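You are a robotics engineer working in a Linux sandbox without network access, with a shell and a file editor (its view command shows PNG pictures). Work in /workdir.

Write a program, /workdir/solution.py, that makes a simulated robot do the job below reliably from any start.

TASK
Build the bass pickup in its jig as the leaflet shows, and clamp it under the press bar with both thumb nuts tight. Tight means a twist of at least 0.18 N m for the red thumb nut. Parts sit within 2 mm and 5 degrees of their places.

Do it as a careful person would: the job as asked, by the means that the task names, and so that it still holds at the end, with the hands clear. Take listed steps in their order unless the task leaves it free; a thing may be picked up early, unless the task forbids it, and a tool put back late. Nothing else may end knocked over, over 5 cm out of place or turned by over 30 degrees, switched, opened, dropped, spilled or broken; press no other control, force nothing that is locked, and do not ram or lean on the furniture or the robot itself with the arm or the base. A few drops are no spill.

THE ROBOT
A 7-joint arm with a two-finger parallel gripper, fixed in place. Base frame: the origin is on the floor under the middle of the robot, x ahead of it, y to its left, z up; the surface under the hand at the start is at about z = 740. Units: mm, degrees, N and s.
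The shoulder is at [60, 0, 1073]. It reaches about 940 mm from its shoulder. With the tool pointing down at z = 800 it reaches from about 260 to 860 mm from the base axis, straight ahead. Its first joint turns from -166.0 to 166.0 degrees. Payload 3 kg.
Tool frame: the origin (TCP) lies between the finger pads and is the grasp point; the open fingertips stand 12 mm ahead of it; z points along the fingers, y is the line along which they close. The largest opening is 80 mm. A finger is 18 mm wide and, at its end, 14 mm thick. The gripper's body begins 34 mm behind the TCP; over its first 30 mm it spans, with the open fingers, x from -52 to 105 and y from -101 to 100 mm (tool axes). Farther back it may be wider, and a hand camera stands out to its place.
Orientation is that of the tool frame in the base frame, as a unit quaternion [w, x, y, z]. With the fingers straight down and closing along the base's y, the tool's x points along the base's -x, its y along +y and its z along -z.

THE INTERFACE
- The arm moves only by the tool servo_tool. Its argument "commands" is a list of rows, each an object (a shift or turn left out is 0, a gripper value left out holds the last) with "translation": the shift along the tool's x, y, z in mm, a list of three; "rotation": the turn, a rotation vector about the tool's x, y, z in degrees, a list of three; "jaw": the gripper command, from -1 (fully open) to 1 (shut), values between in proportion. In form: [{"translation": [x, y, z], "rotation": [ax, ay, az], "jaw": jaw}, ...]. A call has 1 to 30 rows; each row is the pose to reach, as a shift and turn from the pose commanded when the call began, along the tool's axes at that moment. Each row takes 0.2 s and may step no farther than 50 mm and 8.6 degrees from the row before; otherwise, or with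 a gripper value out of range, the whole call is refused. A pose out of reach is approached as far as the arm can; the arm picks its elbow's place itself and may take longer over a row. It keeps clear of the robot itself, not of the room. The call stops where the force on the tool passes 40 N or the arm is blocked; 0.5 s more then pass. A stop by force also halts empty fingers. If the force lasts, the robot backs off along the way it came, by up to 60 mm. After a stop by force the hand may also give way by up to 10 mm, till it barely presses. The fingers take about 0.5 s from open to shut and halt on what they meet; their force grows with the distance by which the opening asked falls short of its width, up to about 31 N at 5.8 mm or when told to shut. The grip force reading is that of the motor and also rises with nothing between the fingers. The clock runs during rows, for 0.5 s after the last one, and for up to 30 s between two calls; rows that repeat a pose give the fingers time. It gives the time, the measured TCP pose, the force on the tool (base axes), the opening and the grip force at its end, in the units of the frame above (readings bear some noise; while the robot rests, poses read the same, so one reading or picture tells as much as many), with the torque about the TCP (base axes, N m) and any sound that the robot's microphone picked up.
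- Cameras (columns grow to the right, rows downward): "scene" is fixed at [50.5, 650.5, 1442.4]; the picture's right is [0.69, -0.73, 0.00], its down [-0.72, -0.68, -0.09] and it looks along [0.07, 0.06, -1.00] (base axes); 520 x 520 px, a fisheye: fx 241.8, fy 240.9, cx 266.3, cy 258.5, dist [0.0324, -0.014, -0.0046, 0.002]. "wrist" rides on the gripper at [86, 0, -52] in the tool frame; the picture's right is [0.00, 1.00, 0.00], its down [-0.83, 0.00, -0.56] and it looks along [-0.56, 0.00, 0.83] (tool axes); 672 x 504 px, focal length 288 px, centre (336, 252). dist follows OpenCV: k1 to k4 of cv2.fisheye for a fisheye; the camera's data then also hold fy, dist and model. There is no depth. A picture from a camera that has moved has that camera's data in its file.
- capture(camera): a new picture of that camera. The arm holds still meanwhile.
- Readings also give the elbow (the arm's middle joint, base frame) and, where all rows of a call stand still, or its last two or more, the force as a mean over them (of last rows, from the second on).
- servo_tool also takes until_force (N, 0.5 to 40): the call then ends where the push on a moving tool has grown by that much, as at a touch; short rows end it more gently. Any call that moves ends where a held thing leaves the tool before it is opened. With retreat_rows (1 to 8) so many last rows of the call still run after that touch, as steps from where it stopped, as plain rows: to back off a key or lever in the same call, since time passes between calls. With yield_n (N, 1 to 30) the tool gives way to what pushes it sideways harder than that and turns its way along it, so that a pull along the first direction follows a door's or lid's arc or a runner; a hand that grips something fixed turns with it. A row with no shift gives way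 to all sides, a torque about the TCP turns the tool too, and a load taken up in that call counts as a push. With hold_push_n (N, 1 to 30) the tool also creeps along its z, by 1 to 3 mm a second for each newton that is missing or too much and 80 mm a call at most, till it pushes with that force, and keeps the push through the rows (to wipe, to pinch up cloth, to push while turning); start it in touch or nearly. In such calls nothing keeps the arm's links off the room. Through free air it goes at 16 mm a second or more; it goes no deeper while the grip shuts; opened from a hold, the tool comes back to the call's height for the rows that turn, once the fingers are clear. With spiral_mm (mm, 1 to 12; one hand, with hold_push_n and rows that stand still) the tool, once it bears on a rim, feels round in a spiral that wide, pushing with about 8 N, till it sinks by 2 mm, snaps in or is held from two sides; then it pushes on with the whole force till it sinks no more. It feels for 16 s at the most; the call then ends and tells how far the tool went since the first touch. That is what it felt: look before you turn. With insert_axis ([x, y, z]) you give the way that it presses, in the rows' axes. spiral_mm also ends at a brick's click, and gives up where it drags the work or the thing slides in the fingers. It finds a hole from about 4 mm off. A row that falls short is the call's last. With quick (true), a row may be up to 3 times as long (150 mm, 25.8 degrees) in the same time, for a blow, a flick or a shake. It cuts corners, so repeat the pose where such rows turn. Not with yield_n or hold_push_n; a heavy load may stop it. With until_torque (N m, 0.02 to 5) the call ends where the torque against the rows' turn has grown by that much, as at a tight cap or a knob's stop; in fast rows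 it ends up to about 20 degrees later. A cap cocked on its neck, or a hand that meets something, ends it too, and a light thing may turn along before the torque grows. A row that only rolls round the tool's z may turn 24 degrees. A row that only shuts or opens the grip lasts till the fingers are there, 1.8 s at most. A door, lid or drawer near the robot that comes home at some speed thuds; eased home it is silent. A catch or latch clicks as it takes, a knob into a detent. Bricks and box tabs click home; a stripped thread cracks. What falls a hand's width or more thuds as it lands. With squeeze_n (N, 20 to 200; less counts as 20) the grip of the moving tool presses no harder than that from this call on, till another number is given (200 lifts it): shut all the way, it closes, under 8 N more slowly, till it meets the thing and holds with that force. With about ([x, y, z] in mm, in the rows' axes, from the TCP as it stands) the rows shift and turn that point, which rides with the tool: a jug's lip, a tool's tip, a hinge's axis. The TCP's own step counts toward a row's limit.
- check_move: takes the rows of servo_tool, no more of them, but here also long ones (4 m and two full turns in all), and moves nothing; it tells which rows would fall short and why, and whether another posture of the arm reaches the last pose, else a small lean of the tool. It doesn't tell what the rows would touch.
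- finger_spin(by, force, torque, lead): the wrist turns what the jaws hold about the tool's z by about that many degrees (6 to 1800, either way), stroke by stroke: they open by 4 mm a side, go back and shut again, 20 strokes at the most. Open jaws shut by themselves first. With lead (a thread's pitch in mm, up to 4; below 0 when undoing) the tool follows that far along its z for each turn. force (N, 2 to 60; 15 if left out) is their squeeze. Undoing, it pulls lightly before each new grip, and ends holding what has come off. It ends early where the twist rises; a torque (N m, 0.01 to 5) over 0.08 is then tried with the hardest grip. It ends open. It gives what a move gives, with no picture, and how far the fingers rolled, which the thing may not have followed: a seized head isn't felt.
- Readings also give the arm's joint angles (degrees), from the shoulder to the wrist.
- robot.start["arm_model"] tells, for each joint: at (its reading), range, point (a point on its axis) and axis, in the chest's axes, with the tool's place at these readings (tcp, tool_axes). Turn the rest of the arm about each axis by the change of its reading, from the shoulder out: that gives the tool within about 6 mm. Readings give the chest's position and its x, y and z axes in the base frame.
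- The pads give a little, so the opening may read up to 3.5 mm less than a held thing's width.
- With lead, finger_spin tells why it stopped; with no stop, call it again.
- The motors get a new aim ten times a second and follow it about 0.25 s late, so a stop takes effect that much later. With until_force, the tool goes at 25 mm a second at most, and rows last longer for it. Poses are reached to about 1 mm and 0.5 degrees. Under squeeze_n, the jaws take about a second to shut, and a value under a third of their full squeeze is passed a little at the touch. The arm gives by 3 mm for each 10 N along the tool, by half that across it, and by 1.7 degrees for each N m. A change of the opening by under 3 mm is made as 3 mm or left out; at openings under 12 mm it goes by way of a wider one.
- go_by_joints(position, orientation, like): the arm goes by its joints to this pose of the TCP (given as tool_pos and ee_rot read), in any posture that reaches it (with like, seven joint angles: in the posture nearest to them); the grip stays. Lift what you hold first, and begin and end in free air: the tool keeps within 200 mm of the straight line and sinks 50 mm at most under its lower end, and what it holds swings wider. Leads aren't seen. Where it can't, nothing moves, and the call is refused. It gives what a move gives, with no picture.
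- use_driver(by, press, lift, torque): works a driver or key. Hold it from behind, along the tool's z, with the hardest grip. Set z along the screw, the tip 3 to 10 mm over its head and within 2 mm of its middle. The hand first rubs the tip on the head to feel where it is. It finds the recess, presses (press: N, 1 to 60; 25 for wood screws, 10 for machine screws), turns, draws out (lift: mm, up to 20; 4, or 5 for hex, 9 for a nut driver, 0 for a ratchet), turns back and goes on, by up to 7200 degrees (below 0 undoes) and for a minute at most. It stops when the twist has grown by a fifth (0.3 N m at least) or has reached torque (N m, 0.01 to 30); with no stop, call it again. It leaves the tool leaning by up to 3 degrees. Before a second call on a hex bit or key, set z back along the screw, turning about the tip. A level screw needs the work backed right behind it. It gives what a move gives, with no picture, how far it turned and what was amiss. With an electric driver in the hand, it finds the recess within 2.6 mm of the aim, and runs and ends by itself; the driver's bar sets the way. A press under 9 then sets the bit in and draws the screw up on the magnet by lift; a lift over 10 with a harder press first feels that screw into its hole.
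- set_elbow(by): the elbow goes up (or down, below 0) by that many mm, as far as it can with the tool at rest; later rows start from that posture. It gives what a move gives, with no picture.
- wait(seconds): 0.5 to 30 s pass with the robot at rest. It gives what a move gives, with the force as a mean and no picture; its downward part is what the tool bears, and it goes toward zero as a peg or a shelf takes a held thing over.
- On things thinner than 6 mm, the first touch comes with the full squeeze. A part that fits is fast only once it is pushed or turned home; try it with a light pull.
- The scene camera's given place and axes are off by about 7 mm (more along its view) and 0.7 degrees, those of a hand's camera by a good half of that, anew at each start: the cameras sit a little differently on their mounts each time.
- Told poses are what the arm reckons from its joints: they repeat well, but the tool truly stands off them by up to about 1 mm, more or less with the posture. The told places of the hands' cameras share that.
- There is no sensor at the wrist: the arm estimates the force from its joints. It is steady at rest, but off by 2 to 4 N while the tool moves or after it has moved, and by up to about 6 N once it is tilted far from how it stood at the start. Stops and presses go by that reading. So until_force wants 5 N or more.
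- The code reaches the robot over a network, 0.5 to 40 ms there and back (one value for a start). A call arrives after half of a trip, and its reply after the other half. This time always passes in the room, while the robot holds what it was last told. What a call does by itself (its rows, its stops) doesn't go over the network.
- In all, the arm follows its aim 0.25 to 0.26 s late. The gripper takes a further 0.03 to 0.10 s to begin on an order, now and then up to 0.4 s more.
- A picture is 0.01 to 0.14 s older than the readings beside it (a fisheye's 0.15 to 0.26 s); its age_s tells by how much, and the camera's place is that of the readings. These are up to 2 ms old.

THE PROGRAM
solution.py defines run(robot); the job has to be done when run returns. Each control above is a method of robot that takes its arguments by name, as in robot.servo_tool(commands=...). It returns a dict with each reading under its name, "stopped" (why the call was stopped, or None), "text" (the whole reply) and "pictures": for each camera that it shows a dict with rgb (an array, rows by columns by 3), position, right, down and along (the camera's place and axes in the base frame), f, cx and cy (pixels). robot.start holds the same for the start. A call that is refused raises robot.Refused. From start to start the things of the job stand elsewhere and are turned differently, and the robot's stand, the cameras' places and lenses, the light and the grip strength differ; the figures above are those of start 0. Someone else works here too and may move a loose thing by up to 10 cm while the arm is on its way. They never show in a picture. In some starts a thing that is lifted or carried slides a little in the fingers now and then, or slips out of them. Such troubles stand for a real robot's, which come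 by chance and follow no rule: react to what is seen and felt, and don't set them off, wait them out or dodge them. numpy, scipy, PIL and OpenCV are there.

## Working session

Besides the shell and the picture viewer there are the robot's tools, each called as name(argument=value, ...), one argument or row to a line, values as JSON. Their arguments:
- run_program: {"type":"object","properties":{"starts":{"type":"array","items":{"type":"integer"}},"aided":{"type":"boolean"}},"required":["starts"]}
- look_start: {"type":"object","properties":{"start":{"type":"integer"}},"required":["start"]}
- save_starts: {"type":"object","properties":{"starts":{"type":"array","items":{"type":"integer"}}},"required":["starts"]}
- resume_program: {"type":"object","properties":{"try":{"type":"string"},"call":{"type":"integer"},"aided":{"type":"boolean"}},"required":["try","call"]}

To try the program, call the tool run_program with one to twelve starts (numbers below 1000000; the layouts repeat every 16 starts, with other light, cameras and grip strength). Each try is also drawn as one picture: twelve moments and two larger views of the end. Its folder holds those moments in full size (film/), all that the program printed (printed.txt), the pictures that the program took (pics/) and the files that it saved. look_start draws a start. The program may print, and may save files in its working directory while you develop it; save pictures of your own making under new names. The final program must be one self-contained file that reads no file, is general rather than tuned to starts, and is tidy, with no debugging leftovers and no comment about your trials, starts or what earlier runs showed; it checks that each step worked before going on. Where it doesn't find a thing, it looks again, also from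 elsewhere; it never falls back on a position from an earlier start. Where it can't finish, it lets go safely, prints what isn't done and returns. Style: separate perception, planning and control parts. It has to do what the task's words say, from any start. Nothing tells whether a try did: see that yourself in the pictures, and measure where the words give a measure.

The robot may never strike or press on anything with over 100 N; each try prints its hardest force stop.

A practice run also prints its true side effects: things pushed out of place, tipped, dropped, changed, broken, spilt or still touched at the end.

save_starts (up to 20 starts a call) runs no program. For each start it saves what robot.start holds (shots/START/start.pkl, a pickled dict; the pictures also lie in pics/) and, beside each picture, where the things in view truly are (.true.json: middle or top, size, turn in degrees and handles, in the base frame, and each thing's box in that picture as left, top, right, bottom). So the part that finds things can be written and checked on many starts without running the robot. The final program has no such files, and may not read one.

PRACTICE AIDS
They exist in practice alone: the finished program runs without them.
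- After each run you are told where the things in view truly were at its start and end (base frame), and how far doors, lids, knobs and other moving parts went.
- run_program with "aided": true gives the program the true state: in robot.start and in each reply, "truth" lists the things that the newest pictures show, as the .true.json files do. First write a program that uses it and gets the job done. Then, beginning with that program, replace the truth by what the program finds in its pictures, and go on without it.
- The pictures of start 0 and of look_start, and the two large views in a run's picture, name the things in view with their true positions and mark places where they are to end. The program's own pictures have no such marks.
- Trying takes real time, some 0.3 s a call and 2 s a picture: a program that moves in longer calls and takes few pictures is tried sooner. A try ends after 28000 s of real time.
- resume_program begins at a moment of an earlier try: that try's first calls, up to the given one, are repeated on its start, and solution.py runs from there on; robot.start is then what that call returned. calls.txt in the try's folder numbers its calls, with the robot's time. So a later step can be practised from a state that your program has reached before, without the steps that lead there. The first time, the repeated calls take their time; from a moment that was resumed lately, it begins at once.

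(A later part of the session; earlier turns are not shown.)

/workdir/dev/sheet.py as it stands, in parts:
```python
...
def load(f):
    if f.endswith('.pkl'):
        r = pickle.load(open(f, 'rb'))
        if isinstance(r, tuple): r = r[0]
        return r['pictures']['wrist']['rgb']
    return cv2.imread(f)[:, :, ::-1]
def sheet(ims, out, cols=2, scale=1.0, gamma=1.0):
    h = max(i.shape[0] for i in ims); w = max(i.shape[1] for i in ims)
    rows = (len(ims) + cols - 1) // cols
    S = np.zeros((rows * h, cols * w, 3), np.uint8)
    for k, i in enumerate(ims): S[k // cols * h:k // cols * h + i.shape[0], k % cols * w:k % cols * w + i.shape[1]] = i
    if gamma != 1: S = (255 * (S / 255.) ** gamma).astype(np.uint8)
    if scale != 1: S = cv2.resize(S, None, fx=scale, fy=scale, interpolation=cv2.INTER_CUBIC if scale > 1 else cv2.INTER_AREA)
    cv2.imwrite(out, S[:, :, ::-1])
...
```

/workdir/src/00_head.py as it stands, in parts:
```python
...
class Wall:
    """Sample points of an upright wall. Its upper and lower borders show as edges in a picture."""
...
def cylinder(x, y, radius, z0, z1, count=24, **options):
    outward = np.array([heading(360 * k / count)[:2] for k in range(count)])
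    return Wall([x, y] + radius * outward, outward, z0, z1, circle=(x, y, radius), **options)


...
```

```bash
cd /workdir && cat src/10_fit.py && cat dev/util.py dev/t1.py dev/base.py dev/sheet.py
```

```text
# ======================================================================================================================
# Perception
# ======================================================================================================================

CAMERA_MOUNT = frame((86.0, 0.0, -52.5), np.array([[0, 1, 0], [-0.8272, 0, -0.5619], [-0.5619, 0, 0.8272]]).T)
MOUNT_SPREAD = np.array([4, 4, 7, 0.6, 0.6, 0.6])
PROFILE_STEP = 0.5                # pixels between the samples across an edge


class Camera:
    """The wrist camera's place on the tool. All views share it, so a better estimate serves older views too."""

    def __init__(self):
        self.mount = CAMERA_MOUNT.copy()


class View:
    """A wrist picture with the state of the hand that took it."""

    def __init__(self, picture, tool, opening, camera):
        self.image = np.asarray(picture['rgb'], np.float32)
        self.focal = picture['f']
        self.centre = np.array([picture['cx'], picture['cy']]) - 0.5
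        self.tool, self.opening, self.camera = tool, opening, camera

    @property
    def eye(self):
        return self.tool @ self.camera.mount

    def project(self, points):
        local = apply(inverse(self.eye), points)
        return local[..., :2] / np.maximum(local[..., 2:], 1e-3) * self.focal + self.centre

    def on_plane(self, pixels, z):
        """Where the rays through these pixels reach the height z."""
        pixels = np.asarray(pixels, float)
        rays = np.concatenate([(pixels - self.centre) / self.focal, np.ones_like(pixels[..., :1])], -1)
        rays = rays @ self.eye[:3, :3].T
        return self.eye[:3, 3] + rays * (z - self.eye[2, 3]) / np.minimum(rays[..., 2:], -1e-3)

    def sample(self, pixels, image=None, smooth=cv2.INTER_LINEAR):
        grid = np.asarray(pixels, np.float32)
        image = self.image if image is None else image
        if grid.ndim == 2:
            return self.sample(grid[None], image, smooth)[0]
        return cv2.remap(image, grid[..., 0], grid[..., 1], smooth, borderMode=cv2.BORDER_REPLICATE)

    def shows(self, points, solids=(), margin=0.6):
        """Which points lie inside the picture, hidden neither by the hand nor by the given solids."""
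        pixels = self.project(points)
        seen = np.all((pixels > 4) & (pixels < np.array(self.image.shape[1::-1]) - 5), axis=-1)
        hand = [(self.tool, part) for part in finger_boxes(self.opening) + HAND_BOXES[:1]]
        for pose, (low, high) in hand + list(solids):
            to_box = inverse(pose)
            start = apply(to_box, self.eye[:3, 3])
            rays = apply(to_box, points) - start + 1e-9
            a, b = (low - margin - start) / rays, (high + margin - start) / rays
            enter, leave = np.minimum(a, b).max(-1), np.maximum(a, b).min(-1)
            seen &= (enter > leave) | (enter > 1) | (leave < 0)
        return seen


def visible_edges(shape, eye, focal):
    """Edge points of a shape seen from eye (in the shape's frame): places, directions, outward sides, contrasts."""
    found = []

    def add(xy, z, along, outward, contrast):
        count = len(xy)
        found.append(np.c_[xy, np.broadcast_to(z, count), np.broadcast_to(along, (count, 3)),
                           np.broadcast_to(outward, (count, 2)), np.zeros(count), np.tile(contrast, (count, 1))])

    for wall in shape.walls:
        if len(wall.xy):
            along = np.c_[-wall.outward[:, 1], wall.outward[:, 0], np.zeros(len(wall.xy))]
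            ahead = ((eye[:2] - wall.xy) * wall.outward).sum(1)
            facing = ahead > 0
            wide = ahead * (wall.z1 - wall.z0) * focal / (eye @ eye) > 2.5
            for z, face_seen in ((wall.z1, eye[2] > wall.z1), (wall.z0, eye[2] < wall.z0)):
                if wall.z0 == wall.z1:
                    add(wall.xy, z, along, wall.outward, wall.contrast)
                    break
                outline = facing != face_seen
                add(wall.xy[outline], z, along[outline], wall.outward[outline], wall.contrast)
                if face_seen and wall.crease:
                    add(wall.xy[wide], z, along[wide], wall.outward[wide], (0, 0, 0))
        if wall.circle:
            middle, radius = np.array(wall.circle[:2]), wall.circle[2]
            away = np.linalg.norm(eye[:2] - middle)
            count = min(10, int((wall.z1 - wall.z0) * away * focal / (eye @ eye) / 2))
            if away > radius and count:
                heights = wall.z0 + (wall.z1 - wall.z0) * (np.arange(count) + 0.5) / count
                bearing = math.degrees(math.atan2(*(eye[:2] - middle)[::-1]))
                for side in SIDES:
                    outward = heading(bearing + side * math.degrees(math.acos(radius / away)))[:2]
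                    add(np.tile(middle + radius * outward, (count, 1)), heights, (0, 0, 1), outward, wall.contrast)
    return np.hsplit(np.vstack(found), 4)


class Edges:
    """The edge points of a thing in one view, and how strong an edge the picture has near each of them."""

    def __init__(self, view, shape, pose, solids):
        self.view = view
        points, along, outward, contrast = visible_edges(shape, apply(inverse(pose), view.eye[:3, 3]), view.focal)
        seen = view.shows(apply(pose, points), solids)
        self.share = seen.mean()
        self.points, self.contrast = points[seen], contrast[seen]
        self.pixels = self.at(pose)
        self.along = unit(self.at(pose, 0.1 * along[seen]) - self.pixels)
        across = self.along[:, ::-1] * [1, -1]
        facing_out = ((self.at(pose, 0.1 * outward[seen]) - self.pixels) * across).sum(1) > 0
        self.across = np.where(facing_out[:, None], across, -across)
        self.slope = np.stack([self.offsets(nudged(pose, 0.01 * axis)) / 0.01 for axis in np.eye(6)], 1)
        self.scale = view.focal / distance(view.eye, pose)

    def at(self, pose, beside=0.0):
        return self.view.project(apply(pose, self.points + beside))

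    def offsets(self, pose):
        """How far each point moves across its edge, in pixels, when the thing is at that pose."""
        return ((self.at(pose) - self.pixels) * self.across).sum(1)

    def strengths(self, reach):
        """The edge strength for each point at offsets from -reach to reach samples."""
        steps = np.arange(-reach - 4, reach + 5) * PROFILE_STEP
        line = self.pixels[:, None] + steps[:, None] * self.across[:, None]
        profile = sum(self.view.sample(line + side * self.along[:, None], smooth=cv2.INTER_CUBIC) for side in (-1, 0, 1))
        fall = -ndimage.gaussian_filter1d(profile / 3, 1.3, axis=1, order=1)[:, 4:-4] / PROFILE_STEP
        signed = np.maximum((fall * self.contrast[:, None]).sum(2), 0)
        return np.where(self.contrast.any(1)[:, None], signed, np.linalg.norm(fall, axis=2) / math.sqrt(3))


def saturated(strength):
    """Edge strength mapped to 0..1, so that a faint clear edge counts nearly as much as a glaring one."""
    return strength ** 2 / (strength ** 2 + 4.0 ** 2)


def nearest_peaks(strength, expected, width):
    """For each profile, the offset (pixels) and strength of its most likely edge near the expected offset."""
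    offsets = (np.arange(strength.shape[1]) - strength.shape[1] // 2) * PROFILE_STEP
    left, middle, right = strength[:, :-2], strength[:, 1:-1], strength[:, 2:]
    peaks = np.where((middle >= left) & (middle > right), middle, 0)
    best = np.argmax(np.sqrt(peaks) * np.exp(-0.5 * ((offsets[1:-1] - expected[:, None]) / width) ** 2), axis=1)
    rows = np.arange(len(best))
    a, b, c = left[rows, best], middle[rows, best], right[rows, best]
    fraction = np.clip(0.5 * (a - c) / np.minimum(a - 2 * b + c, -1e-6), -0.5, 0.5)
    return offsets[best + 1] + fraction * PROFILE_STEP, peaks[rows, best]


def search_step(edges, spread):
    """The step, within about three spreads, that lays the most points on edges: an annealed random search."""
    slope = np.vstack([e.slope for e in edges]) * spread / PROFILE_STEP
    typical = np.linalg.norm(slope, axis=1)
    reach = int(min(3 * typical.max(), 160)) + 6
    strength = saturated(np.vstack([e.strengths(reach) for e in edges]))
    strength -= 0.5 * ndimage.uniform_filter1d(strength, 15, axis=1)
    rows = np.arange(len(slope))
    random = np.random.default_rng(0)
    best = np.zeros((1, 6))
    for size in (1.2, 0.4, 0.15, 0.06):
        tries = np.vstack([best, best[random.integers(len(best), size=1500)] + size * random.normal(size=(1500, 6))])
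        blurred = ndimage.gaussian_filter1d(strength, 0.5 + 0.12 * size * np.median(typical), axis=1)
        columns = np.clip(np.rint(tries @ slope.T).astype(int) + reach, 0, 2 * reach)
        score = blurred[rows, columns].mean(1) - 0.002 * (tries ** 2).sum(1)
        best = tries[np.argsort(-score)[:30]]
    return best[0] * spread


@dataclass
class Fit:
    pose: np.ndarray
    quality: float = 0.0          # the share of the visible edge points that lie on an edge of the picture
    share: float = 0.0            # the share of the edge points that are visible
    matches: list = field(default_factory=list)


def fit_pose(shape, guess, views, spread, solids=(), search=True):
    """Fits a shape to the edges in the views. spread tells how far the guess may be off along its six axes."""
    spread = np.maximum(np.array(spread, float), 1e-3)
    pose, fit = guess, Fit(guess)
    for width in ((None,) if search else ()) + (1.6, 1.1):
        edges = [e for e in (Edges(view, shape, pose, solids) for view in views) if len(e.points) >= 8]
        if not edges:
            return Fit(guess)
        if width is None:
            pose = nudged(pose, search_step(edges, spread))
            continue
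        slope = np.vstack([e.slope for e in edges])
        strength = np.vstack([e.strengths(9) for e in edges])
        rough = np.concatenate([np.full(len(e.points), shape.roughness * e.scale) for e in edges])
        drift, step = step_between(guess, pose), np.zeros(6)
        for _ in range(4):
            offset, peak = nearest_peaks(strength, slope @ step, width + rough[:, None])
            tolerance = 0.4 * width + rough
            weight = saturated(peak) / (1 + ((offset - slope @ step) / tolerance) ** 2) ** 2 / (0.8 + rough) ** 2
            step = np.linalg.solve(slope.T * weight @ slope + np.diag(spread ** -2),
                                   slope.T @ (weight * offset) - drift / spread ** 2)
        pose = nudged(pose, step)
        agree = saturated(peak) * (np.abs(offset - slope @ step) < 0.7 + 1.5 * rough)
        cuts = np.cumsum([len(e.points) for e in edges])[:-1]
        fit = Fit(pose, float(agree.mean()), max(e.share for e in edges),
                  list(zip(edges, np.split(offset, cuts), np.split(weight, cuts))))
    return fit


def calibrate(camera, views, jig):
    """Finds the camera's true place on the tool, and the jig's pose, from views of the jig from several sides."""
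    for spread in ((5, 5, 6, 0.7, 0.7, 1.5), (1, 1, 1, 0.3, 0.3, 0.4)):
        fits = [fit_pose(JIG, jig, [view], spread, Thing(JIG, jig).solids()[2:]) for view in views]
        matches = [match for fit in fits if fit.quality > 0.6 for match in fit.matches]
        if len(matches) < 4:
            return None
        start, mount = jig, camera.mount

        def misfit(steps):
            camera.mount = nudged(mount, steps[6:])
            pose = nudged(start, steps[:6])
            seen = [np.sqrt(weight) * (edges.offsets(pose) - offset) for edges, offset, weight in matches]
            prior = np.r_[pose[2, :2] / 0.001, step_between(CAMERA_MOUNT, camera.mount) / MOUNT_SPREAD]
            return np.concatenate(seen + [prior])

        steps = np.zeros(12)
        for _ in range(4):
            now = misfit(steps)
            slope = np.stack([(misfit(steps + 0.01 * axis) - now) / 0.01 for axis in np.eye(12)], 1)
            steps -= np.linalg.lstsq(slope, now, rcond=None)[0]
        misfit(steps)
        jig = nudged(start, steps[:6])
    return level(*jig[:3, 3], yaw_of(jig))
import glob, pickle, sys, numpy as np, cv2
sys.path.insert(0, '/workdir/dev')
from sheet import sheet
def source(names=None):
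    return ''.join(open(f).read() for f in sorted(glob.glob('/workdir/src/*.py')) if names is None or any(n in f for n in names))
def load_lib(g):
    import types
    m = types.ModuleType('lib'); sys.modules['lib'] = m
    open('/tmp/lib.py', 'w').write(source())
    exec(compile(source(), '/tmp/lib.py', 'exec'), m.__dict__)
    g.update({k: v for k, v in m.__dict__.items() if not k.startswith('__')}); return m
def draw(view, things, scale=3, margin=25, solids=(), gamma=0.8, full=False, text=None):
    import lib
    pts = [lib.Edges(view, s, p, solids).pixels for s, p in things]
    allp = np.vstack(pts) if pts else np.zeros((0, 2))
    if full or not len(allp): lo, hi = np.array([0, 0]), np.array([672, 504])
    else: lo = np.maximum(allp.min(0) - margin, 0).astype(int); hi = np.minimum(allp.max(0) + margin, [672, 504]).astype(int)
    im = cv2.resize((255 * (view.image[lo[1]:hi[1], lo[0]:hi[0]].clip(0, 255) / 255) ** gamma).astype(np.uint8), None, fx=scale, fy=scale, interpolation=cv2.INTER_CUBIC)
    for k, uv in enumerate(pts):
        for a in (uv - lo + 0.5) * scale - 0.5: cv2.circle(im, (int(a[0] * 16), int(a[1] * 16)), int(8 + 5 * scale), [(0, 255, 0), (255, 0, 255), (0, 255, 255)][k % 3], -1, cv2.LINE_AA, 4)
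    if text: cv2.putText(im, text, (3, 14), 0, 0.5, (255, 255, 0), 1, cv2.LINE_AA)
    return im
import sys; sys.path.insert(0,'dev')
from util import *; load_lib(globals())
import time
np.set_printoptions(precision=2,suppress=True,linewidth=200)
cam=Camera()
def V(n,run='003_start0'):
    r,m=pickle.load(open(f'runs/{run}/shot_{n}.pkl','rb')); q=m['ee_rot']
    return View(r['pictures']['wrist'],frame(m['tool_pos'],Rotation.from_quat(q[1:]+q[:1]).as_matrix()),m['grip_width'],cam)
for sel in ([0,1,2,3,4,5,6,7,8,9,10],[0,2,4,8,10],[1,4,6,8,10],[0,1,4,7,8,10]):
    cam.mount=CAMERA_MOUNT.copy(); t=time.time()
    jig=calibrate(cam,[V(f'jig_{i}') for i in sel],level(643,302,756.4,91))
    print(sel,time.time()-t,cam.mount[:3,3],step_between(CAMERA_MOUNT,cam.mount),jig[:3,3],yaw_of(jig))
ims=[]
rng=np.random.default_rng(1)
for sh,p,ns in [(COIL,(548.2,231.7,740,30.2),[f'coil_{i}' for i in range(5)]),(COVER,(534.1,374.9,740,-91.9),[f'cover_{i}' for i in range(4)]),(BAR,(700.5,99.8,740,-92.6),[f'bar_{i}' for i in range(3)]),(NUT,(462.2,-58.5,740,0),[f'nut_{i}' for i in range(4)]),(MAGNET,(468.4,48.7,740,0),[f'mag_{i}' for i in range(4)])]:
    for n in ns:
        v=V(n); out=[]
        for k in range(5):
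            t=time.time(); f=fit_pose(sh,nudged(level(*p),rng.normal(size=6)*[3,3,0,0,0,3]),[v],(3,3,0.2,0,0,3 if not sh.round else 0)); out.append([*(f.pose[:3,3]-p[:3]),wrap(yaw_of(f.pose)-p[3]),f.quality])
        print(n,np.mean(out,0),np.std(out,0),round(time.time()-t,3))
        ims.append(draw(v,[(sh,f.pose)],2))
import numpy as np, pickle, math
from scipy.spatial.transform import Rotation as Rot
DOWN = np.diag([-1.0, 1.0, -1.0])
def quat_R(q): return Rot.from_quat([q[1], q[2], q[3], q[0]]).as_matrix()
def R_quat(R):
    q = Rot.from_matrix(R).as_quat(); return [q[3], q[0], q[1], q[2]]
def ori(yaw=0, pitch=0, roll=0):
    """pitch>0 swings the fingers (and camera) forward"""
    return Rot.from_euler('z', yaw, degrees=True).as_matrix() @ Rot.from_euler('y', -pitch, degrees=True).as_matrix() @ Rot.from_euler('x', roll, degrees=True).as_matrix() @ DOWN
class Arm:
    def __init__(s, robot):
        s.r = robot; s.n = 0; s.take(robot.start); s.cp = s.p.copy(); s.cR = s.R.copy(); s.jaw = -1
    def take(s, rep):
        s.rep = rep; s.p = np.array(rep['tool_pos'], float); s.R = quat_R(rep['ee_rot']); return rep
    def rows(s, poses, jaw=None):
        out = []
        for p, R in poses:
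            row = {'translation': [float(v) for v in s.cR.T @ (p - s.cp)], 'rotation': [float(v) for v in np.degrees(Rot.from_matrix(s.cR.T @ R).as_rotvec())]}
            if jaw is not None: row['jaw'] = float(jaw)
            out.append(row)
        return out
    def go(s, p, R=None, step=40, astep=8, jaw=None, hold=0, **kw):
        p = np.array(p, float); R = s.cR if R is None else R
        if np.linalg.norm(s.cp - s.p) > 2.5: s.cp, s.cR = s.p.copy(), s.R.copy()
        rv = Rot.from_matrix(s.cR.T @ R).as_rotvec()
        n = max(1, math.ceil(np.linalg.norm(p - s.cp) / step), math.ceil(np.degrees(np.linalg.norm(rv)) / astep))
        poses = [(s.cp + (p - s.cp) * k / n, s.cR @ Rot.from_rotvec(rv * k / n).as_matrix()) for k in range(1, n + 1)]
        poses += [poses[-1]] * hold
        while poses:
            part, poses = poses[:20], poses[20:]
            rep = s.take(s.r.servo_tool(commands=s.rows(part, jaw), **kw))
            if rep['stopped']:
                s.cp, s.cR = s.p.copy(), s.R.copy(); print('stopped', rep['stopped']); break
            s.cp, s.cR = part[-1]
        return rep
    def shot(s, name=None):
        rep = s.r.capture(camera='wrist')
        s.n += 1
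        pickle.dump((rep, s.rep), open(f'shot_{name or s.n}.pkl', 'wb'))
        return rep
CAM_T = np.array([86.0, 0, -52]); ALONG = np.array([-0.5612, 0, 0.8277])
def look_pose(target, dist, yaw, pitch, roll=0):
    R = ori(yaw, pitch, roll)
    return np.array(target, float) - R @ ALONG * dist - R @ CAM_T, R
import sys, pickle, numpy as np, cv2
def load(f):
    if f.endswith('.pkl'):
        r = pickle.load(open(f, 'rb'))
        if isinstance(r, tuple): r = r[0]
        return r['pictures']['wrist']['rgb']
    return cv2.imread(f)[:, :, ::-1]
def sheet(ims, out, cols=2, scale=1.0, gamma=1.0):
    h = max(i.shape[0] for i in ims); w = max(i.shape[1] for i in ims)
    rows = (len(ims) + cols - 1) // cols
    S = np.zeros((rows * h, cols * w, 3), np.uint8)
    for k, i in enumerate(ims): S[k // cols * h:k // cols * h + i.shape[0], k % cols * w:k % cols * w + i.shape[1]] = i
    if gamma != 1: S = (255 * (S / 255.) ** gamma).astype(np.uint8)
    if scale != 1: S = cv2.resize(S, None, fx=scale, fy=scale, interpolation=cv2.INTER_CUBIC if scale > 1 else cv2.INTER_AREA)
    cv2.imwrite(out, S[:, :, ::-1])
if __name__ == '__main__':
    import argparse
    ap = argparse.ArgumentParser(); ap.add_argument('f', nargs='+'); ap.add_argument('-c', type=int, default=2); ap.add_argument('-s', type=float, default=1); ap.add_argument('-g', type=float, default=1); ap.add_argument('-o', default='/workdir/view/a.png'); ap.add_argument('-r', default=None)
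    a = ap.parse_args()
    ims = [load(f) for f in a.f]
    if a.r:
        x0, y0, x1, y1 = map(int, a.r.split(',')); ims = [i[y0:y1, x0:x1] for i in ims]
    sheet(ims, a.o, a.c, a.s, a.g)
```

```bash
cd /workdir && python3 - <<'E'
import re
s=open('src/00_head.py').read()
s=s.replace("for k in range(count)])\n    return Wall([x, y]","for k in range(count)]).reshape(-1, 2)\n    return Wall([x, y]")
open('src/00_head.py','w').write(s)
E
cat >> dev/t1.py <<'E'
sheet(ims,'view/a.png',5)
E
python3 dev/t1.py
```

```text
[0, 1, 2, 3, 4, 5, 6, 7, 8, 9, 10] 0.4587693214416504 [ 81.16  -2.29 -45.78] [-2.29  0.23  8.28 -0.04 -0.17 -0.05] [645.37 299.45 756.49] 89.76376038330372
[0, 2, 4, 8, 10] 0.18868470191955566 [ 81.28  -2.37 -45.48] [-2.37 -0.04  8.46 -0.08 -0.17  0.06] [645.39 299.42 756.24] 89.68398508612745
[1, 4, 6, 8, 10] 0.19175267219543457 [ 81.34  -2.32 -46.22] [-2.32  0.33  7.82 -0.05 -0.18  0.1 ] [645.43 299.34 756.96] 89.61974580390232
[0, 1, 4, 7, 8, 10] 0.23303604125976562 [ 81.27  -2.43 -45.85] [-2.43  0.17  8.16 -0.05 -0.16  0.08] [645.39 299.4  756.54] 89.64018972506041
coil_0 [ 0.1   0.29  0.05 -0.23  0.88] [0.   0.01 0.01 0.01 0.  ] 0.014
coil_1 [ 0.28 -0.18  0.04 -0.12  0.98] [0. 0. 0. 0. 0.] 0.014
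coil_2 [-0.09  0.17 -0.   -0.35  0.89] [0.   0.   0.   0.01 0.  ] 0.013
coil_3 [-0.12  0.15  0.01 -0.34  0.98] [0.   0.   0.   0.01 0.  ] 0.014
coil_4 [-0.08 -0.16  0.01 -0.67  0.96] [0.04 0.02 0.02 0.05 0.  ] 0.013
cover_0 [ 0.32 -0.01  0.19 -0.39  0.83] [0.   0.   0.   0.01 0.  ] 0.017
cover_1 [ 0.05 -0.12  0.02 -0.27  1.  ] [0. 0. 0. 0. 0.] 0.015
cover_2 [-0.29  0.03  0.14 -0.31  0.96] [0.   0.   0.   0.01 0.  ] 0.016
cover_3 [ 0.04 -0.38  0.04 -0.33  0.97] [0.02 0.02 0.02 0.01 0.  ] 0.016
bar_0 [ 0.14 -0.14  0.09 -0.22  0.85] [0. 0. 0. 0. 0.] 0.015
bar_1 [-0.22 -0.31  0.11 -0.21  0.98] [0. 0. 0. 0. 0.] 0.013
bar_2 [-0.11  0.1   0.16 -0.24  0.95] [0. 0. 0. 0. 0.] 0.013
nut_0 [-0.39 -0.21  0.03  0.46  0.86] [0.02 0.02 0.01 3.47 0.01] 0.012
nut_1 [-0.2  -0.14 -0.03 -1.24  0.97] [0.09 0.01 0.   2.16 0.01] 0.01
nut_2 [-0.05 -0.12 -0.02  1.62  0.92] [0.01 0.01 0.01 3.1  0.01] 0.012
nut_3 [-0.02 -0.25  0.02 -1.52  0.9 ] [0.05 0.02 0.01 1.69 0.01] 0.012
mag_0 [ 0.24 -0.12 -0.01 -1.73  0.6 ] [0.78 0.23 0.01 2.74 0.16] 0.008
mag_1 [-0.11  1.59 -0.    2.04  0.37] [1.6  0.4  0.   1.55 0.1 ] 0.006
mag_2 [ 0.31 -0.49  0.   -0.08  0.73] [0.27 0.26 0.   3.3  0.1 ] 0.007
mag_3 [ 0.02 -0.08 -0.01 -4.83  0.83] [0.62 0.27 0.03 2.34 0.11] 0.008
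```

View /workdir/start0/pics/000_wrist.png

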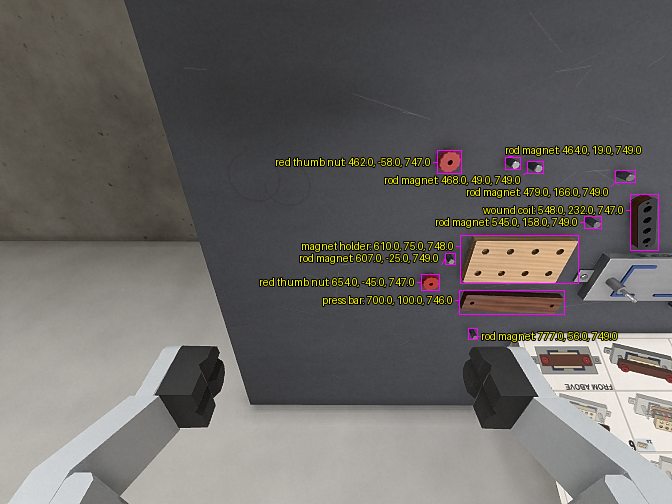

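View /workdir/view/a.png

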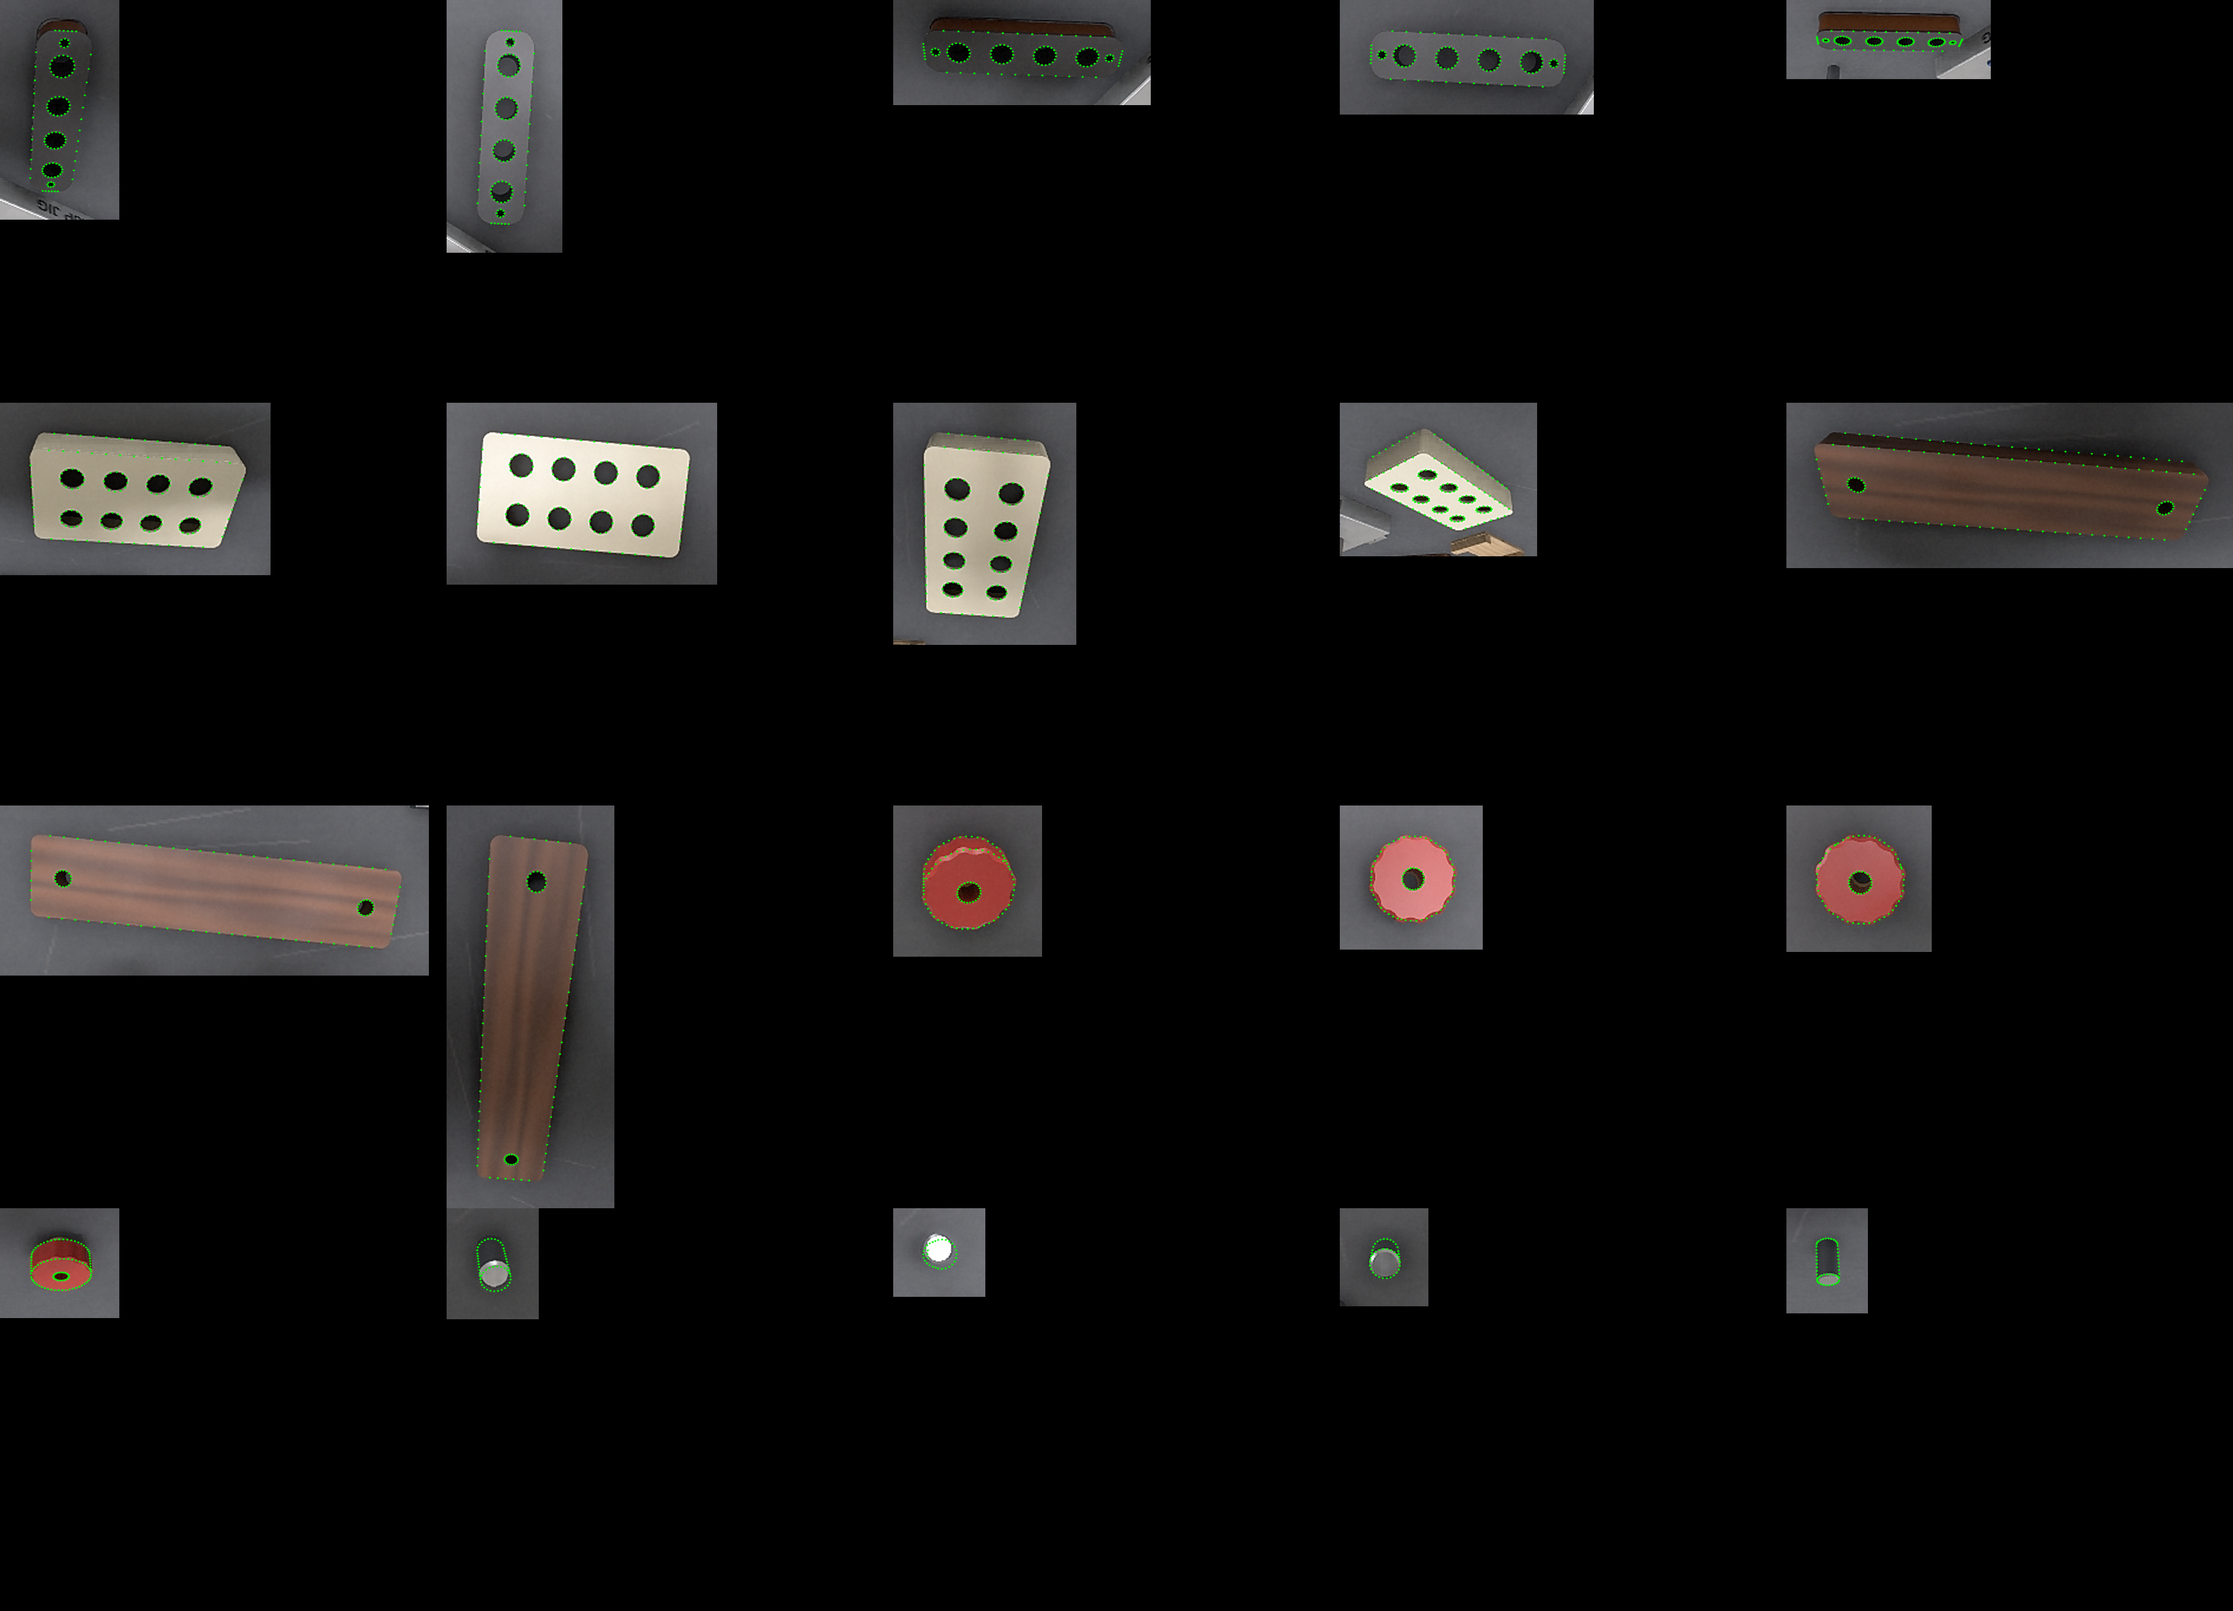

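```bash
cd /workdir && python3 - <<'E'
import json,glob,pickle,numpy as np
for s in range(16):
    things={}
    for f in sorted(glob.glob(f'shots/{s}/pics/*.true.json')):
        d=json.load(open(f))
        if s==0 and 'scene' in f: print(json.dumps(d)[:1500])
    r=pickle.load(open(f'shots/{s}/start.pkl','rb'))
    print(s,r['tool_pos'],r['ee_rot'],r['joint angles'],r['chest position'])
E
```

```text
{"time_s": 0.0, "things": [{"name": "brass baseplate", "centre": [623.0, 626.0, 746.0], "size": [94.0, 51.0, 12.0], "yaw": 129.0, "tilt": 0, "foot_top_z": [740.0, 752.0], "box": [373, 153, 399, 170]}, {"name": "wound coil", "centre": [548.0, 232.0, 747.0], "size": [87.0, 22.0, 14.0], "yaw": 30.0, "tilt": 0, "foot_top_z": [740.0, 754.0], "box": [447, 241, 455, 266]}, {"name": "wound coil", "centre": [669.0, 477.0, 747.0], "size": [87.0, 22.0, 14.0], "yaw": -31.0, "tilt": 0, "foot_top_z": [740.0, 754.0], "box": [412, 175, 434, 190]}, {"name": "rod magnet", "centre": [777.0, 56.0, 749.0], "size": [10.0, 10.0, 19.0], "yaw": 62.0, "tilt": 0, "foot_top_z": [740.0, 759.0]}, {"name": "rod magnet", "centre": [468.0, 49.0, 749.0], "size": [10.0, 10.0, 19.0], "yaw": 139.0, "tilt": 0, "foot_top_z": [740.0, 759.0]}, {"name": "rod magnet", "centre": [545.0, 158.0, 749.0], "size": [10.0, 10.0, 19.0], "yaw": -25.0, "tilt": 0, "foot_top_z": [740.0, 759.0]}, {"name": "rod magnet", "centre": [479.0, 166.0, 749.0], "size": [10.0, 10.0, 19.0], "yaw": 120.0, "tilt": 0, "foot_top_z": [740.0, 759.0]}, {"name": "rod magnet", "centre": [464.0, 19.0, 749.0], "size": [10.0, 10.0, 19.0], "yaw": 17.0, "tilt": 0, "foot_top_z": [740.0, 759.0]}, {"name": "rod magnet", "centre": [607.0, -25.0, 749.0], "size": [10.0, 10.0, 19.0], "yaw": -66.0, "tilt": 0, "foot_top_z": [740.0, 759.0]}, {"name": "pickup cover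 shell", "centre": [534.0, 375.0, 748.0], "size": [92.0, 49.0, 16.0], "yaw": -92.0, "tilt": 0, "foot_top_
0 [437.9, -193.3, 1056.2] [0.0, 0.0, 1.0, 0.0] [5.1, -23.6, -30.5, 142.2, -13.6, 59.2, -16.1] [0.0, -0.0, 1073.1]
1 [397.9, 101.5, 1102.2] [0.0, 0.0, 1.0, 0.0] [15.7, -36.7, 0.9, 148.6, 0.6, 68.1, 16.2] [0.0, 0.0, 1072.9]
2 [347.7, 338.1, 1049.9] [-0.001, 0.0, 1.0, 0.0] [54.0, -16.4, -4.3, 139.8, -1.4, 56.7, 50.7] [-0.1, 0.1, 1072.9]
3 [442.8, 82.4, 1008.0] [0.0, 0.0, 1.0, 0.0] [11.0, -22.5, 1.2, 152.2, 0.6, 50.3, 11.7] [-0.1, 0.1, 1073.0]
4 [334.0, 351.6, 1085.5] [0.0, 0.0, 1.0, 0.0] [53.0, -18.2, -0.8, 136.0, -0.3, 62.2, 52.4] [-0.0, 0.1, 1073.1]
5 [427.2, 29.3, 1106.1] [0.0, 0.001, 1.0, 0.0] [3.3, -33.6, 1.1, 145.9, 0.7, 67.8, 4.0] [-0.0, 0.1, 1073.2]
6 [519.3, -105.1, 1058.3] [0.0, 0.0, 1.0, 0.0] [9.2, -13.0, -21.2, 134.2, -5.5, 58.2, -8.6] [0.0, -0.0, 1073.1]
7 [396.6, 279.2, 1010.4] [0.0, 0.001, 1.0, 0.0] [39.0, -14.4, 0.6, 144.2, 0.3, 50.2, 39.6] [-0.1, 0.0, 1073.1]
8 [461.0, -209.9, 1000.9] [-0.001, -0.001, 1.0, 0.001] [28.8, -19.0, -55.7, 141.3, -20.1, 51.6, -12.6] [0.1, -0.2, 1072.8]
9 [422.7, -86.6, 1104.4] [0.0, 0.0, 1.0, 0.0] [-12.5, -32.7, -0.9, 145.4, -0.5, 67.3, -13.0] [-0.1, 0.0, 1073.1]
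10 [538.5, 1.8, 1011.4] [0.0, 0.0, 1.0, 0.0] [-0.3, -7.5, 0.5, 136.7, 0.1, 50.8, 0.2] [0.1, 0.0, 1073.1]
11 [482.0, 55.6, 1056.0] [0.0, 0.0, 1.0, 0.0] [6.5, -20.1, 1.0, 142.4, 0.4, 57.8, 7.2] [-0.0, 0.0, 1073.0]
12 [296.4, 469.8, 1013.0] [0.0, 0.001, 1.0, 0.0] [63.2, 0.2, 0.1, 127.4, 0.0, 52.4, 63.4] [-0.0, 0.0, 1073.0]
13 [243.5, 417.7, 1028.7] [0.001, 0.0, 1.0, 0.001] [65.4, -12.7, 0.8, 139.5, 0.2, 53.1, 66.1] [-0.1, -0.0, 1073.0]
14 [427.3, 258.3, 1018.0] [-0.001, -0.001, 1.0, -0.001] [35.0, -13.0, 0.1, 141.4, 0.0, 51.7, 35.1] [-0.0, -0.0, 1073.1]
15 [503.8, 80.6, 1010.6] [0.0, 0.0, 1.0, 0.0] [10.0, -12.0, 0.3, 141.7, 0.0, 50.3, 10.2] [-0.1, -0.1, 1072.9]
```

```bash
cd /workdir && cat > dev/truth.py <<'E'
import json,glob,numpy as np
def truth(s):
    things=[]
    for f in sorted(glob.glob(f'/workdir/shots/{s%16}/pics/*.true.json')):
        for t in json.load(open(f))['things']:
            if not any(u['name']==t['name'] and u['centre']==t['centre'] for u in things): things.append(t)
    return things
E
python3 - <<'E'
import sys; sys.path.insert(0,'dev')
from truth import *
import collections
for s in range(16):
    T=truth(s); c=collections.Counter(t['name'] for t in T)
    if s==0: print(c)
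    az=[np.degrees(np.arctan2(t['centre'][1],t['centre'][0]-60)) for t in T if 'leaf' not in t['name'] and 'clip' not in t['name']]
    r=[np.hypot(t['centre'][1],t['centre'][0]-60) for t in T if 'leaf' not in t['name'] and 'clip' not in t['name']]
    print(s,len(T),'az %.0f %.0f r %.0f %.0f'%(min(az),max(az),min(r),max(r)),[(t['name'][:8],t['centre'],t['yaw'],t['tilt']) for t in T if 'leaf' in t['name'] or 'clip' in t['name']])
print([t for t in truth(0) if 'leaf' in t['name']])
E
python3 dev/sheet.py shots/0/pics/000_scene.png shots/5/pics/000_scene.png -c 2
```

```text
Counter({'rod magnet': 6, 'wound coil': 2, 'red thumb nut': 2, 'brass baseplate': 1, 'pickup cover shell': 1, 'press bar': 1, 'magnet holder': 1})
0 14 az -8 48 r 404 842 []
1 16 az -28 46 r 383 806 []
2 15 az -22 38 r 323 835 []
3 15 az -9 51 r 422 850 []
4 14 az -1 55 r 456 857 []
5 15 az 6 76 r 481 839 []
6 15 az -7 39 r 484 842 []
7 15 az 25 89 r 565 844 []
8 15 az -6 54 r 430 792 []
9 16 az -8 50 r 414 876 []
10 16 az -36 40 r 361 788 []
11 16 az -17 42 r 367 851 []
12 14 az -15 53 r 420 862 []
13 14 az -4 58 r 410 831 []
14 16 az 22 74 r 507 886 []
15 16 az -25 50 r 448 781 []
[]
```

View /workdir/view/a.png

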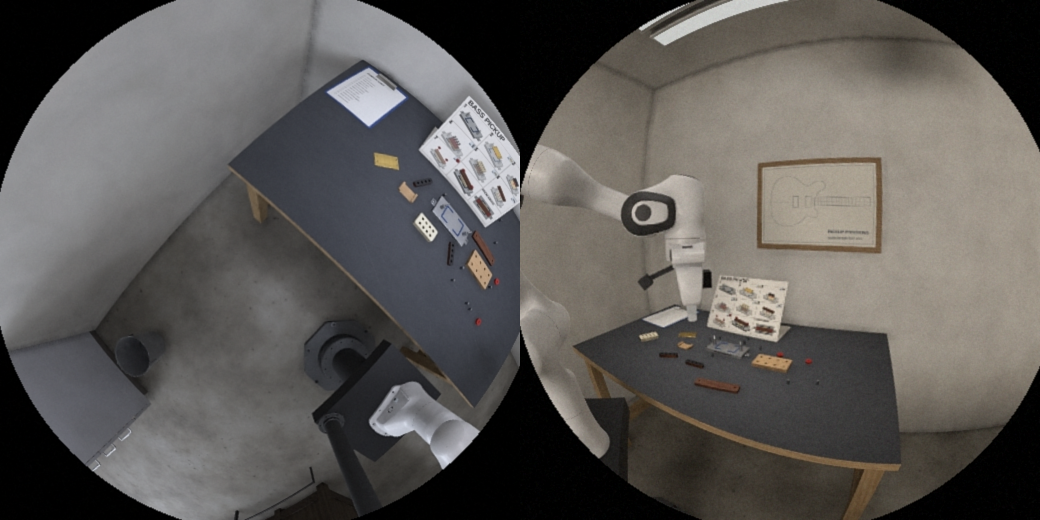

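```bash
cd /workdir && python3 - <<'E'
import json,glob
d=json.load(open('shots/5/pics/000_scene.true.json')); print(d.keys())
for k in d:
    if k!='things': print(k,d[k])
E
grep -n -i -E "leaflet|clip|rest" -r runs/004_start0/printed.txt runs/003_start0/printed.txt | head -5; ls runs/004_start0; grep -h -E "stopped|out of reach" runs/004_start0/printed.txt | cut -c1-300 | head; python3 - <<'E'
import pickle
r,m=pickle.load(open('/workdir/runs/003_start0/shot_jig_1.pkl','rb'))
print({k:v for k,v in r['pictures']['wrist'].items() if k!='rgb'}); print({k:v for k,v in m.items() if k not in('truth',)})
s=pickle.load(open('/workdir/shots/3/start.pkl','rb')); print(s.keys()); print(s['arm_model'])
E
```

```text
dict_keys(['time_s', 'things'])
time_s 0.0
calls.txt
film
film.png
pics
printed.txt
solution.py
stopped stopped in row 6: the force on the tool changed by as much as was asked; the commanded pose now lies on the row's line, as far along as the tool got
flat stopped in row 6: the force on the tool changed by as much as was asked; the commanded pose now lies on the row's line, as far along as the tool got [599.6, -219.4, 752.5] [-1.1, 0.4, 1.8] [-0.06, -0.17, -0.13] [-1.8, 39.9, -18.7, 116.4, 26.3, 27.7, -19.9] 5.8
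stopped stopped in row 17: the force on the tool changed by as much as was asked; the commanded pose now lies on the row's line, as far along as the tool got
cam down 15 stopped in row 17: the force on the tool changed by as much as was asked; the commanded pose now lies on the row's line, as far along as the tool got [760.3, -230.2, 754.5] [0.9, -0.2, 1.2] [0.16, 0.2, 0.13] [-4.2, 55.9, -15.2, 88.2, 26.8, 24.2, -16.6] 14.7
stopped stopped in row 17: the force on the tool changed by as much as was asked; the commanded pose now lies on the row's line, as far along as the tool got
cam down 25 stopped in row 17: the force on the tool changed by as much as was asked; the commanded pose now lies on the row's line, as far along as the tool got [759.8, -229.9, 755.1] [0.8, -0.6, 0.1] [0.22, 0.14, 0.04] [-8.7, 54.4, -7.6, 94.2, 30.1, 7.5, -22.8] 22.8
stopped stopped in row 17: the force on the tool passed its limit at 40 N (the readings are from after the stop); the commanded pose is now the measured one
cam down 35 stopped in row 17: the force on the tool passed its limit at 40 N (the readings are from after the stop); the commanded pose is now the measured one [759.8, -230.8, 755.3] [-0.3, 0.4, 0.6] [0.02, -0.05, 0.04] [-17.5, 55.6, 4.1, 97.4, 29.1, -9.2, -28.5] 30.8
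stopped stopped in row 13: the force on the tool changed by as much as was asked; the commanded pose now lies on the row's line, as far along as the tool got
cam down 45 stopped in row 13: the force on the tool changed by as much as was asked; the commanded pose now lies on the row's line, as far along as the tool got [760.4, -229.9, 772.6] [-1.9, 0.5, 3.8] [0.28, 0.27, 0.02] [-26.4, 57.0, 14.4, 100.4, 21.5, -23.4, -28.9] 38.5
{'position': array([627.6, 275.3, 935.6]), 'right': array([-5.e-03,  1.e+00,  7.e-04]), 'down': array([0.9971, 0.0049, 0.0755]), 'along': array([ 0.0755,  0.001 , -0.9971]), 'f': 287.5, 'cx': 336.0, 'cy': 252.0, 'age_s': 0.022}
{'stopped': None, 'text': "time_s: 11.2\ntool_pos: [676.1, 275.1, 846.8]\nee_rot: [-0.258, -0.001, 0.966, 0.001]\ncontact_force: [0.0, 0.7, -0.7]\nmean force: [0.02, 0.98, -0.62]\nwrist_torque: [-0.17, 0.11, 0.19]\ngrip_width: 80.0\ngripper_force: 0.0\njoint angles: [20.4, 58.5, 1.0, 58.3, 9.4, 91.3, 18.7]\nelbow: [353.1, 110.1, 1168.0]\njoints allow a turn about the tool's z of: [110.0, -240.0]\nchest position: [0.0, -0.0, 1073.1]\nchest axes: [[1.0, 0.0, 0.0], [0.0, 1.0, 0.0], [0.0, 0.0, 1.0]]", 'time_s': 11.2, 'tool_pos': [676.1, 275.1, 846.8], 'ee_rot': [-0.258, -0.001, 0.966, 0.001], 'contact_force': [0.0, 0.7, -0.7], 'mean force': [0.02, 0.98, -0.62], 'wrist_torque': [-0.17, 0.11, 0.19], 'grip_width': 80.0, 'gripper_force': 0.0, 'joint angles': [20.4, 58.5, 1.0, 58.3, 9.4, 91.3, 18.7], 'elbow': [353.1, 110.1, 1168.0], "joints allow a turn about the tool's z of": [110.0, -240.0], 'chest position': [0.0, -0.0, 1073.1], 'chest axes': [[1.0, 0.0, 0.0], [0.0, 1.0, 0.0], [0.0, 0.0, 1.0]], 'pictures': {}}
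dict_keys(['stopped', 'text', 'time_s', 'tool_pos', 'ee_rot', 'contact_force', 'wrist_torque', 'grip_width', 'gripper_force', 'joint angles', 'elbow', 'chest position', 'chest axes', 'pictures', 'arm_model'])
{'at': [11.0, -22.54, 1.16, 152.17, 0.55, 50.35, 11.68], 'range': [[-164.0, 164.0], [-99.0, 99.0], [-164.0, 164.0], [6.0, 174.0], [-164.0, 164.0], [-33.0, 179.0], [-209.0, 119.0]], 'point': [[60.0, 0.0, 0.0], [60.0, 0.0, 0.0], [-58.9, -23.1, 291.9], [15.6, -6.9, 323.5], [356.5, 64.5, 142.0], [356.5, 64.5, 142.0], [442.7, 82.4, 35.0]], 'axis': [[0.0, 0.0, 1.0], [-0.1908, 0.9816, 0.0], [-0.3762, -0.0731, 0.9236], [-0.2091, 0.9779, -0.0078], [0.754, 0.1562, -0.638], [-0.2031, 0.9792, -0.0003], [0.0002, -0.0003, -1.0]], 'slides': [False, False, False, False, False, False, False], 'tcp': [442.7, 82.3, -65.0], 'tool_axes': [[-1.0, -0.0006, -0.0002], [-0.0006, 1.0, -0.0003], [0.0002, -0.0003, -1.0]]}
```

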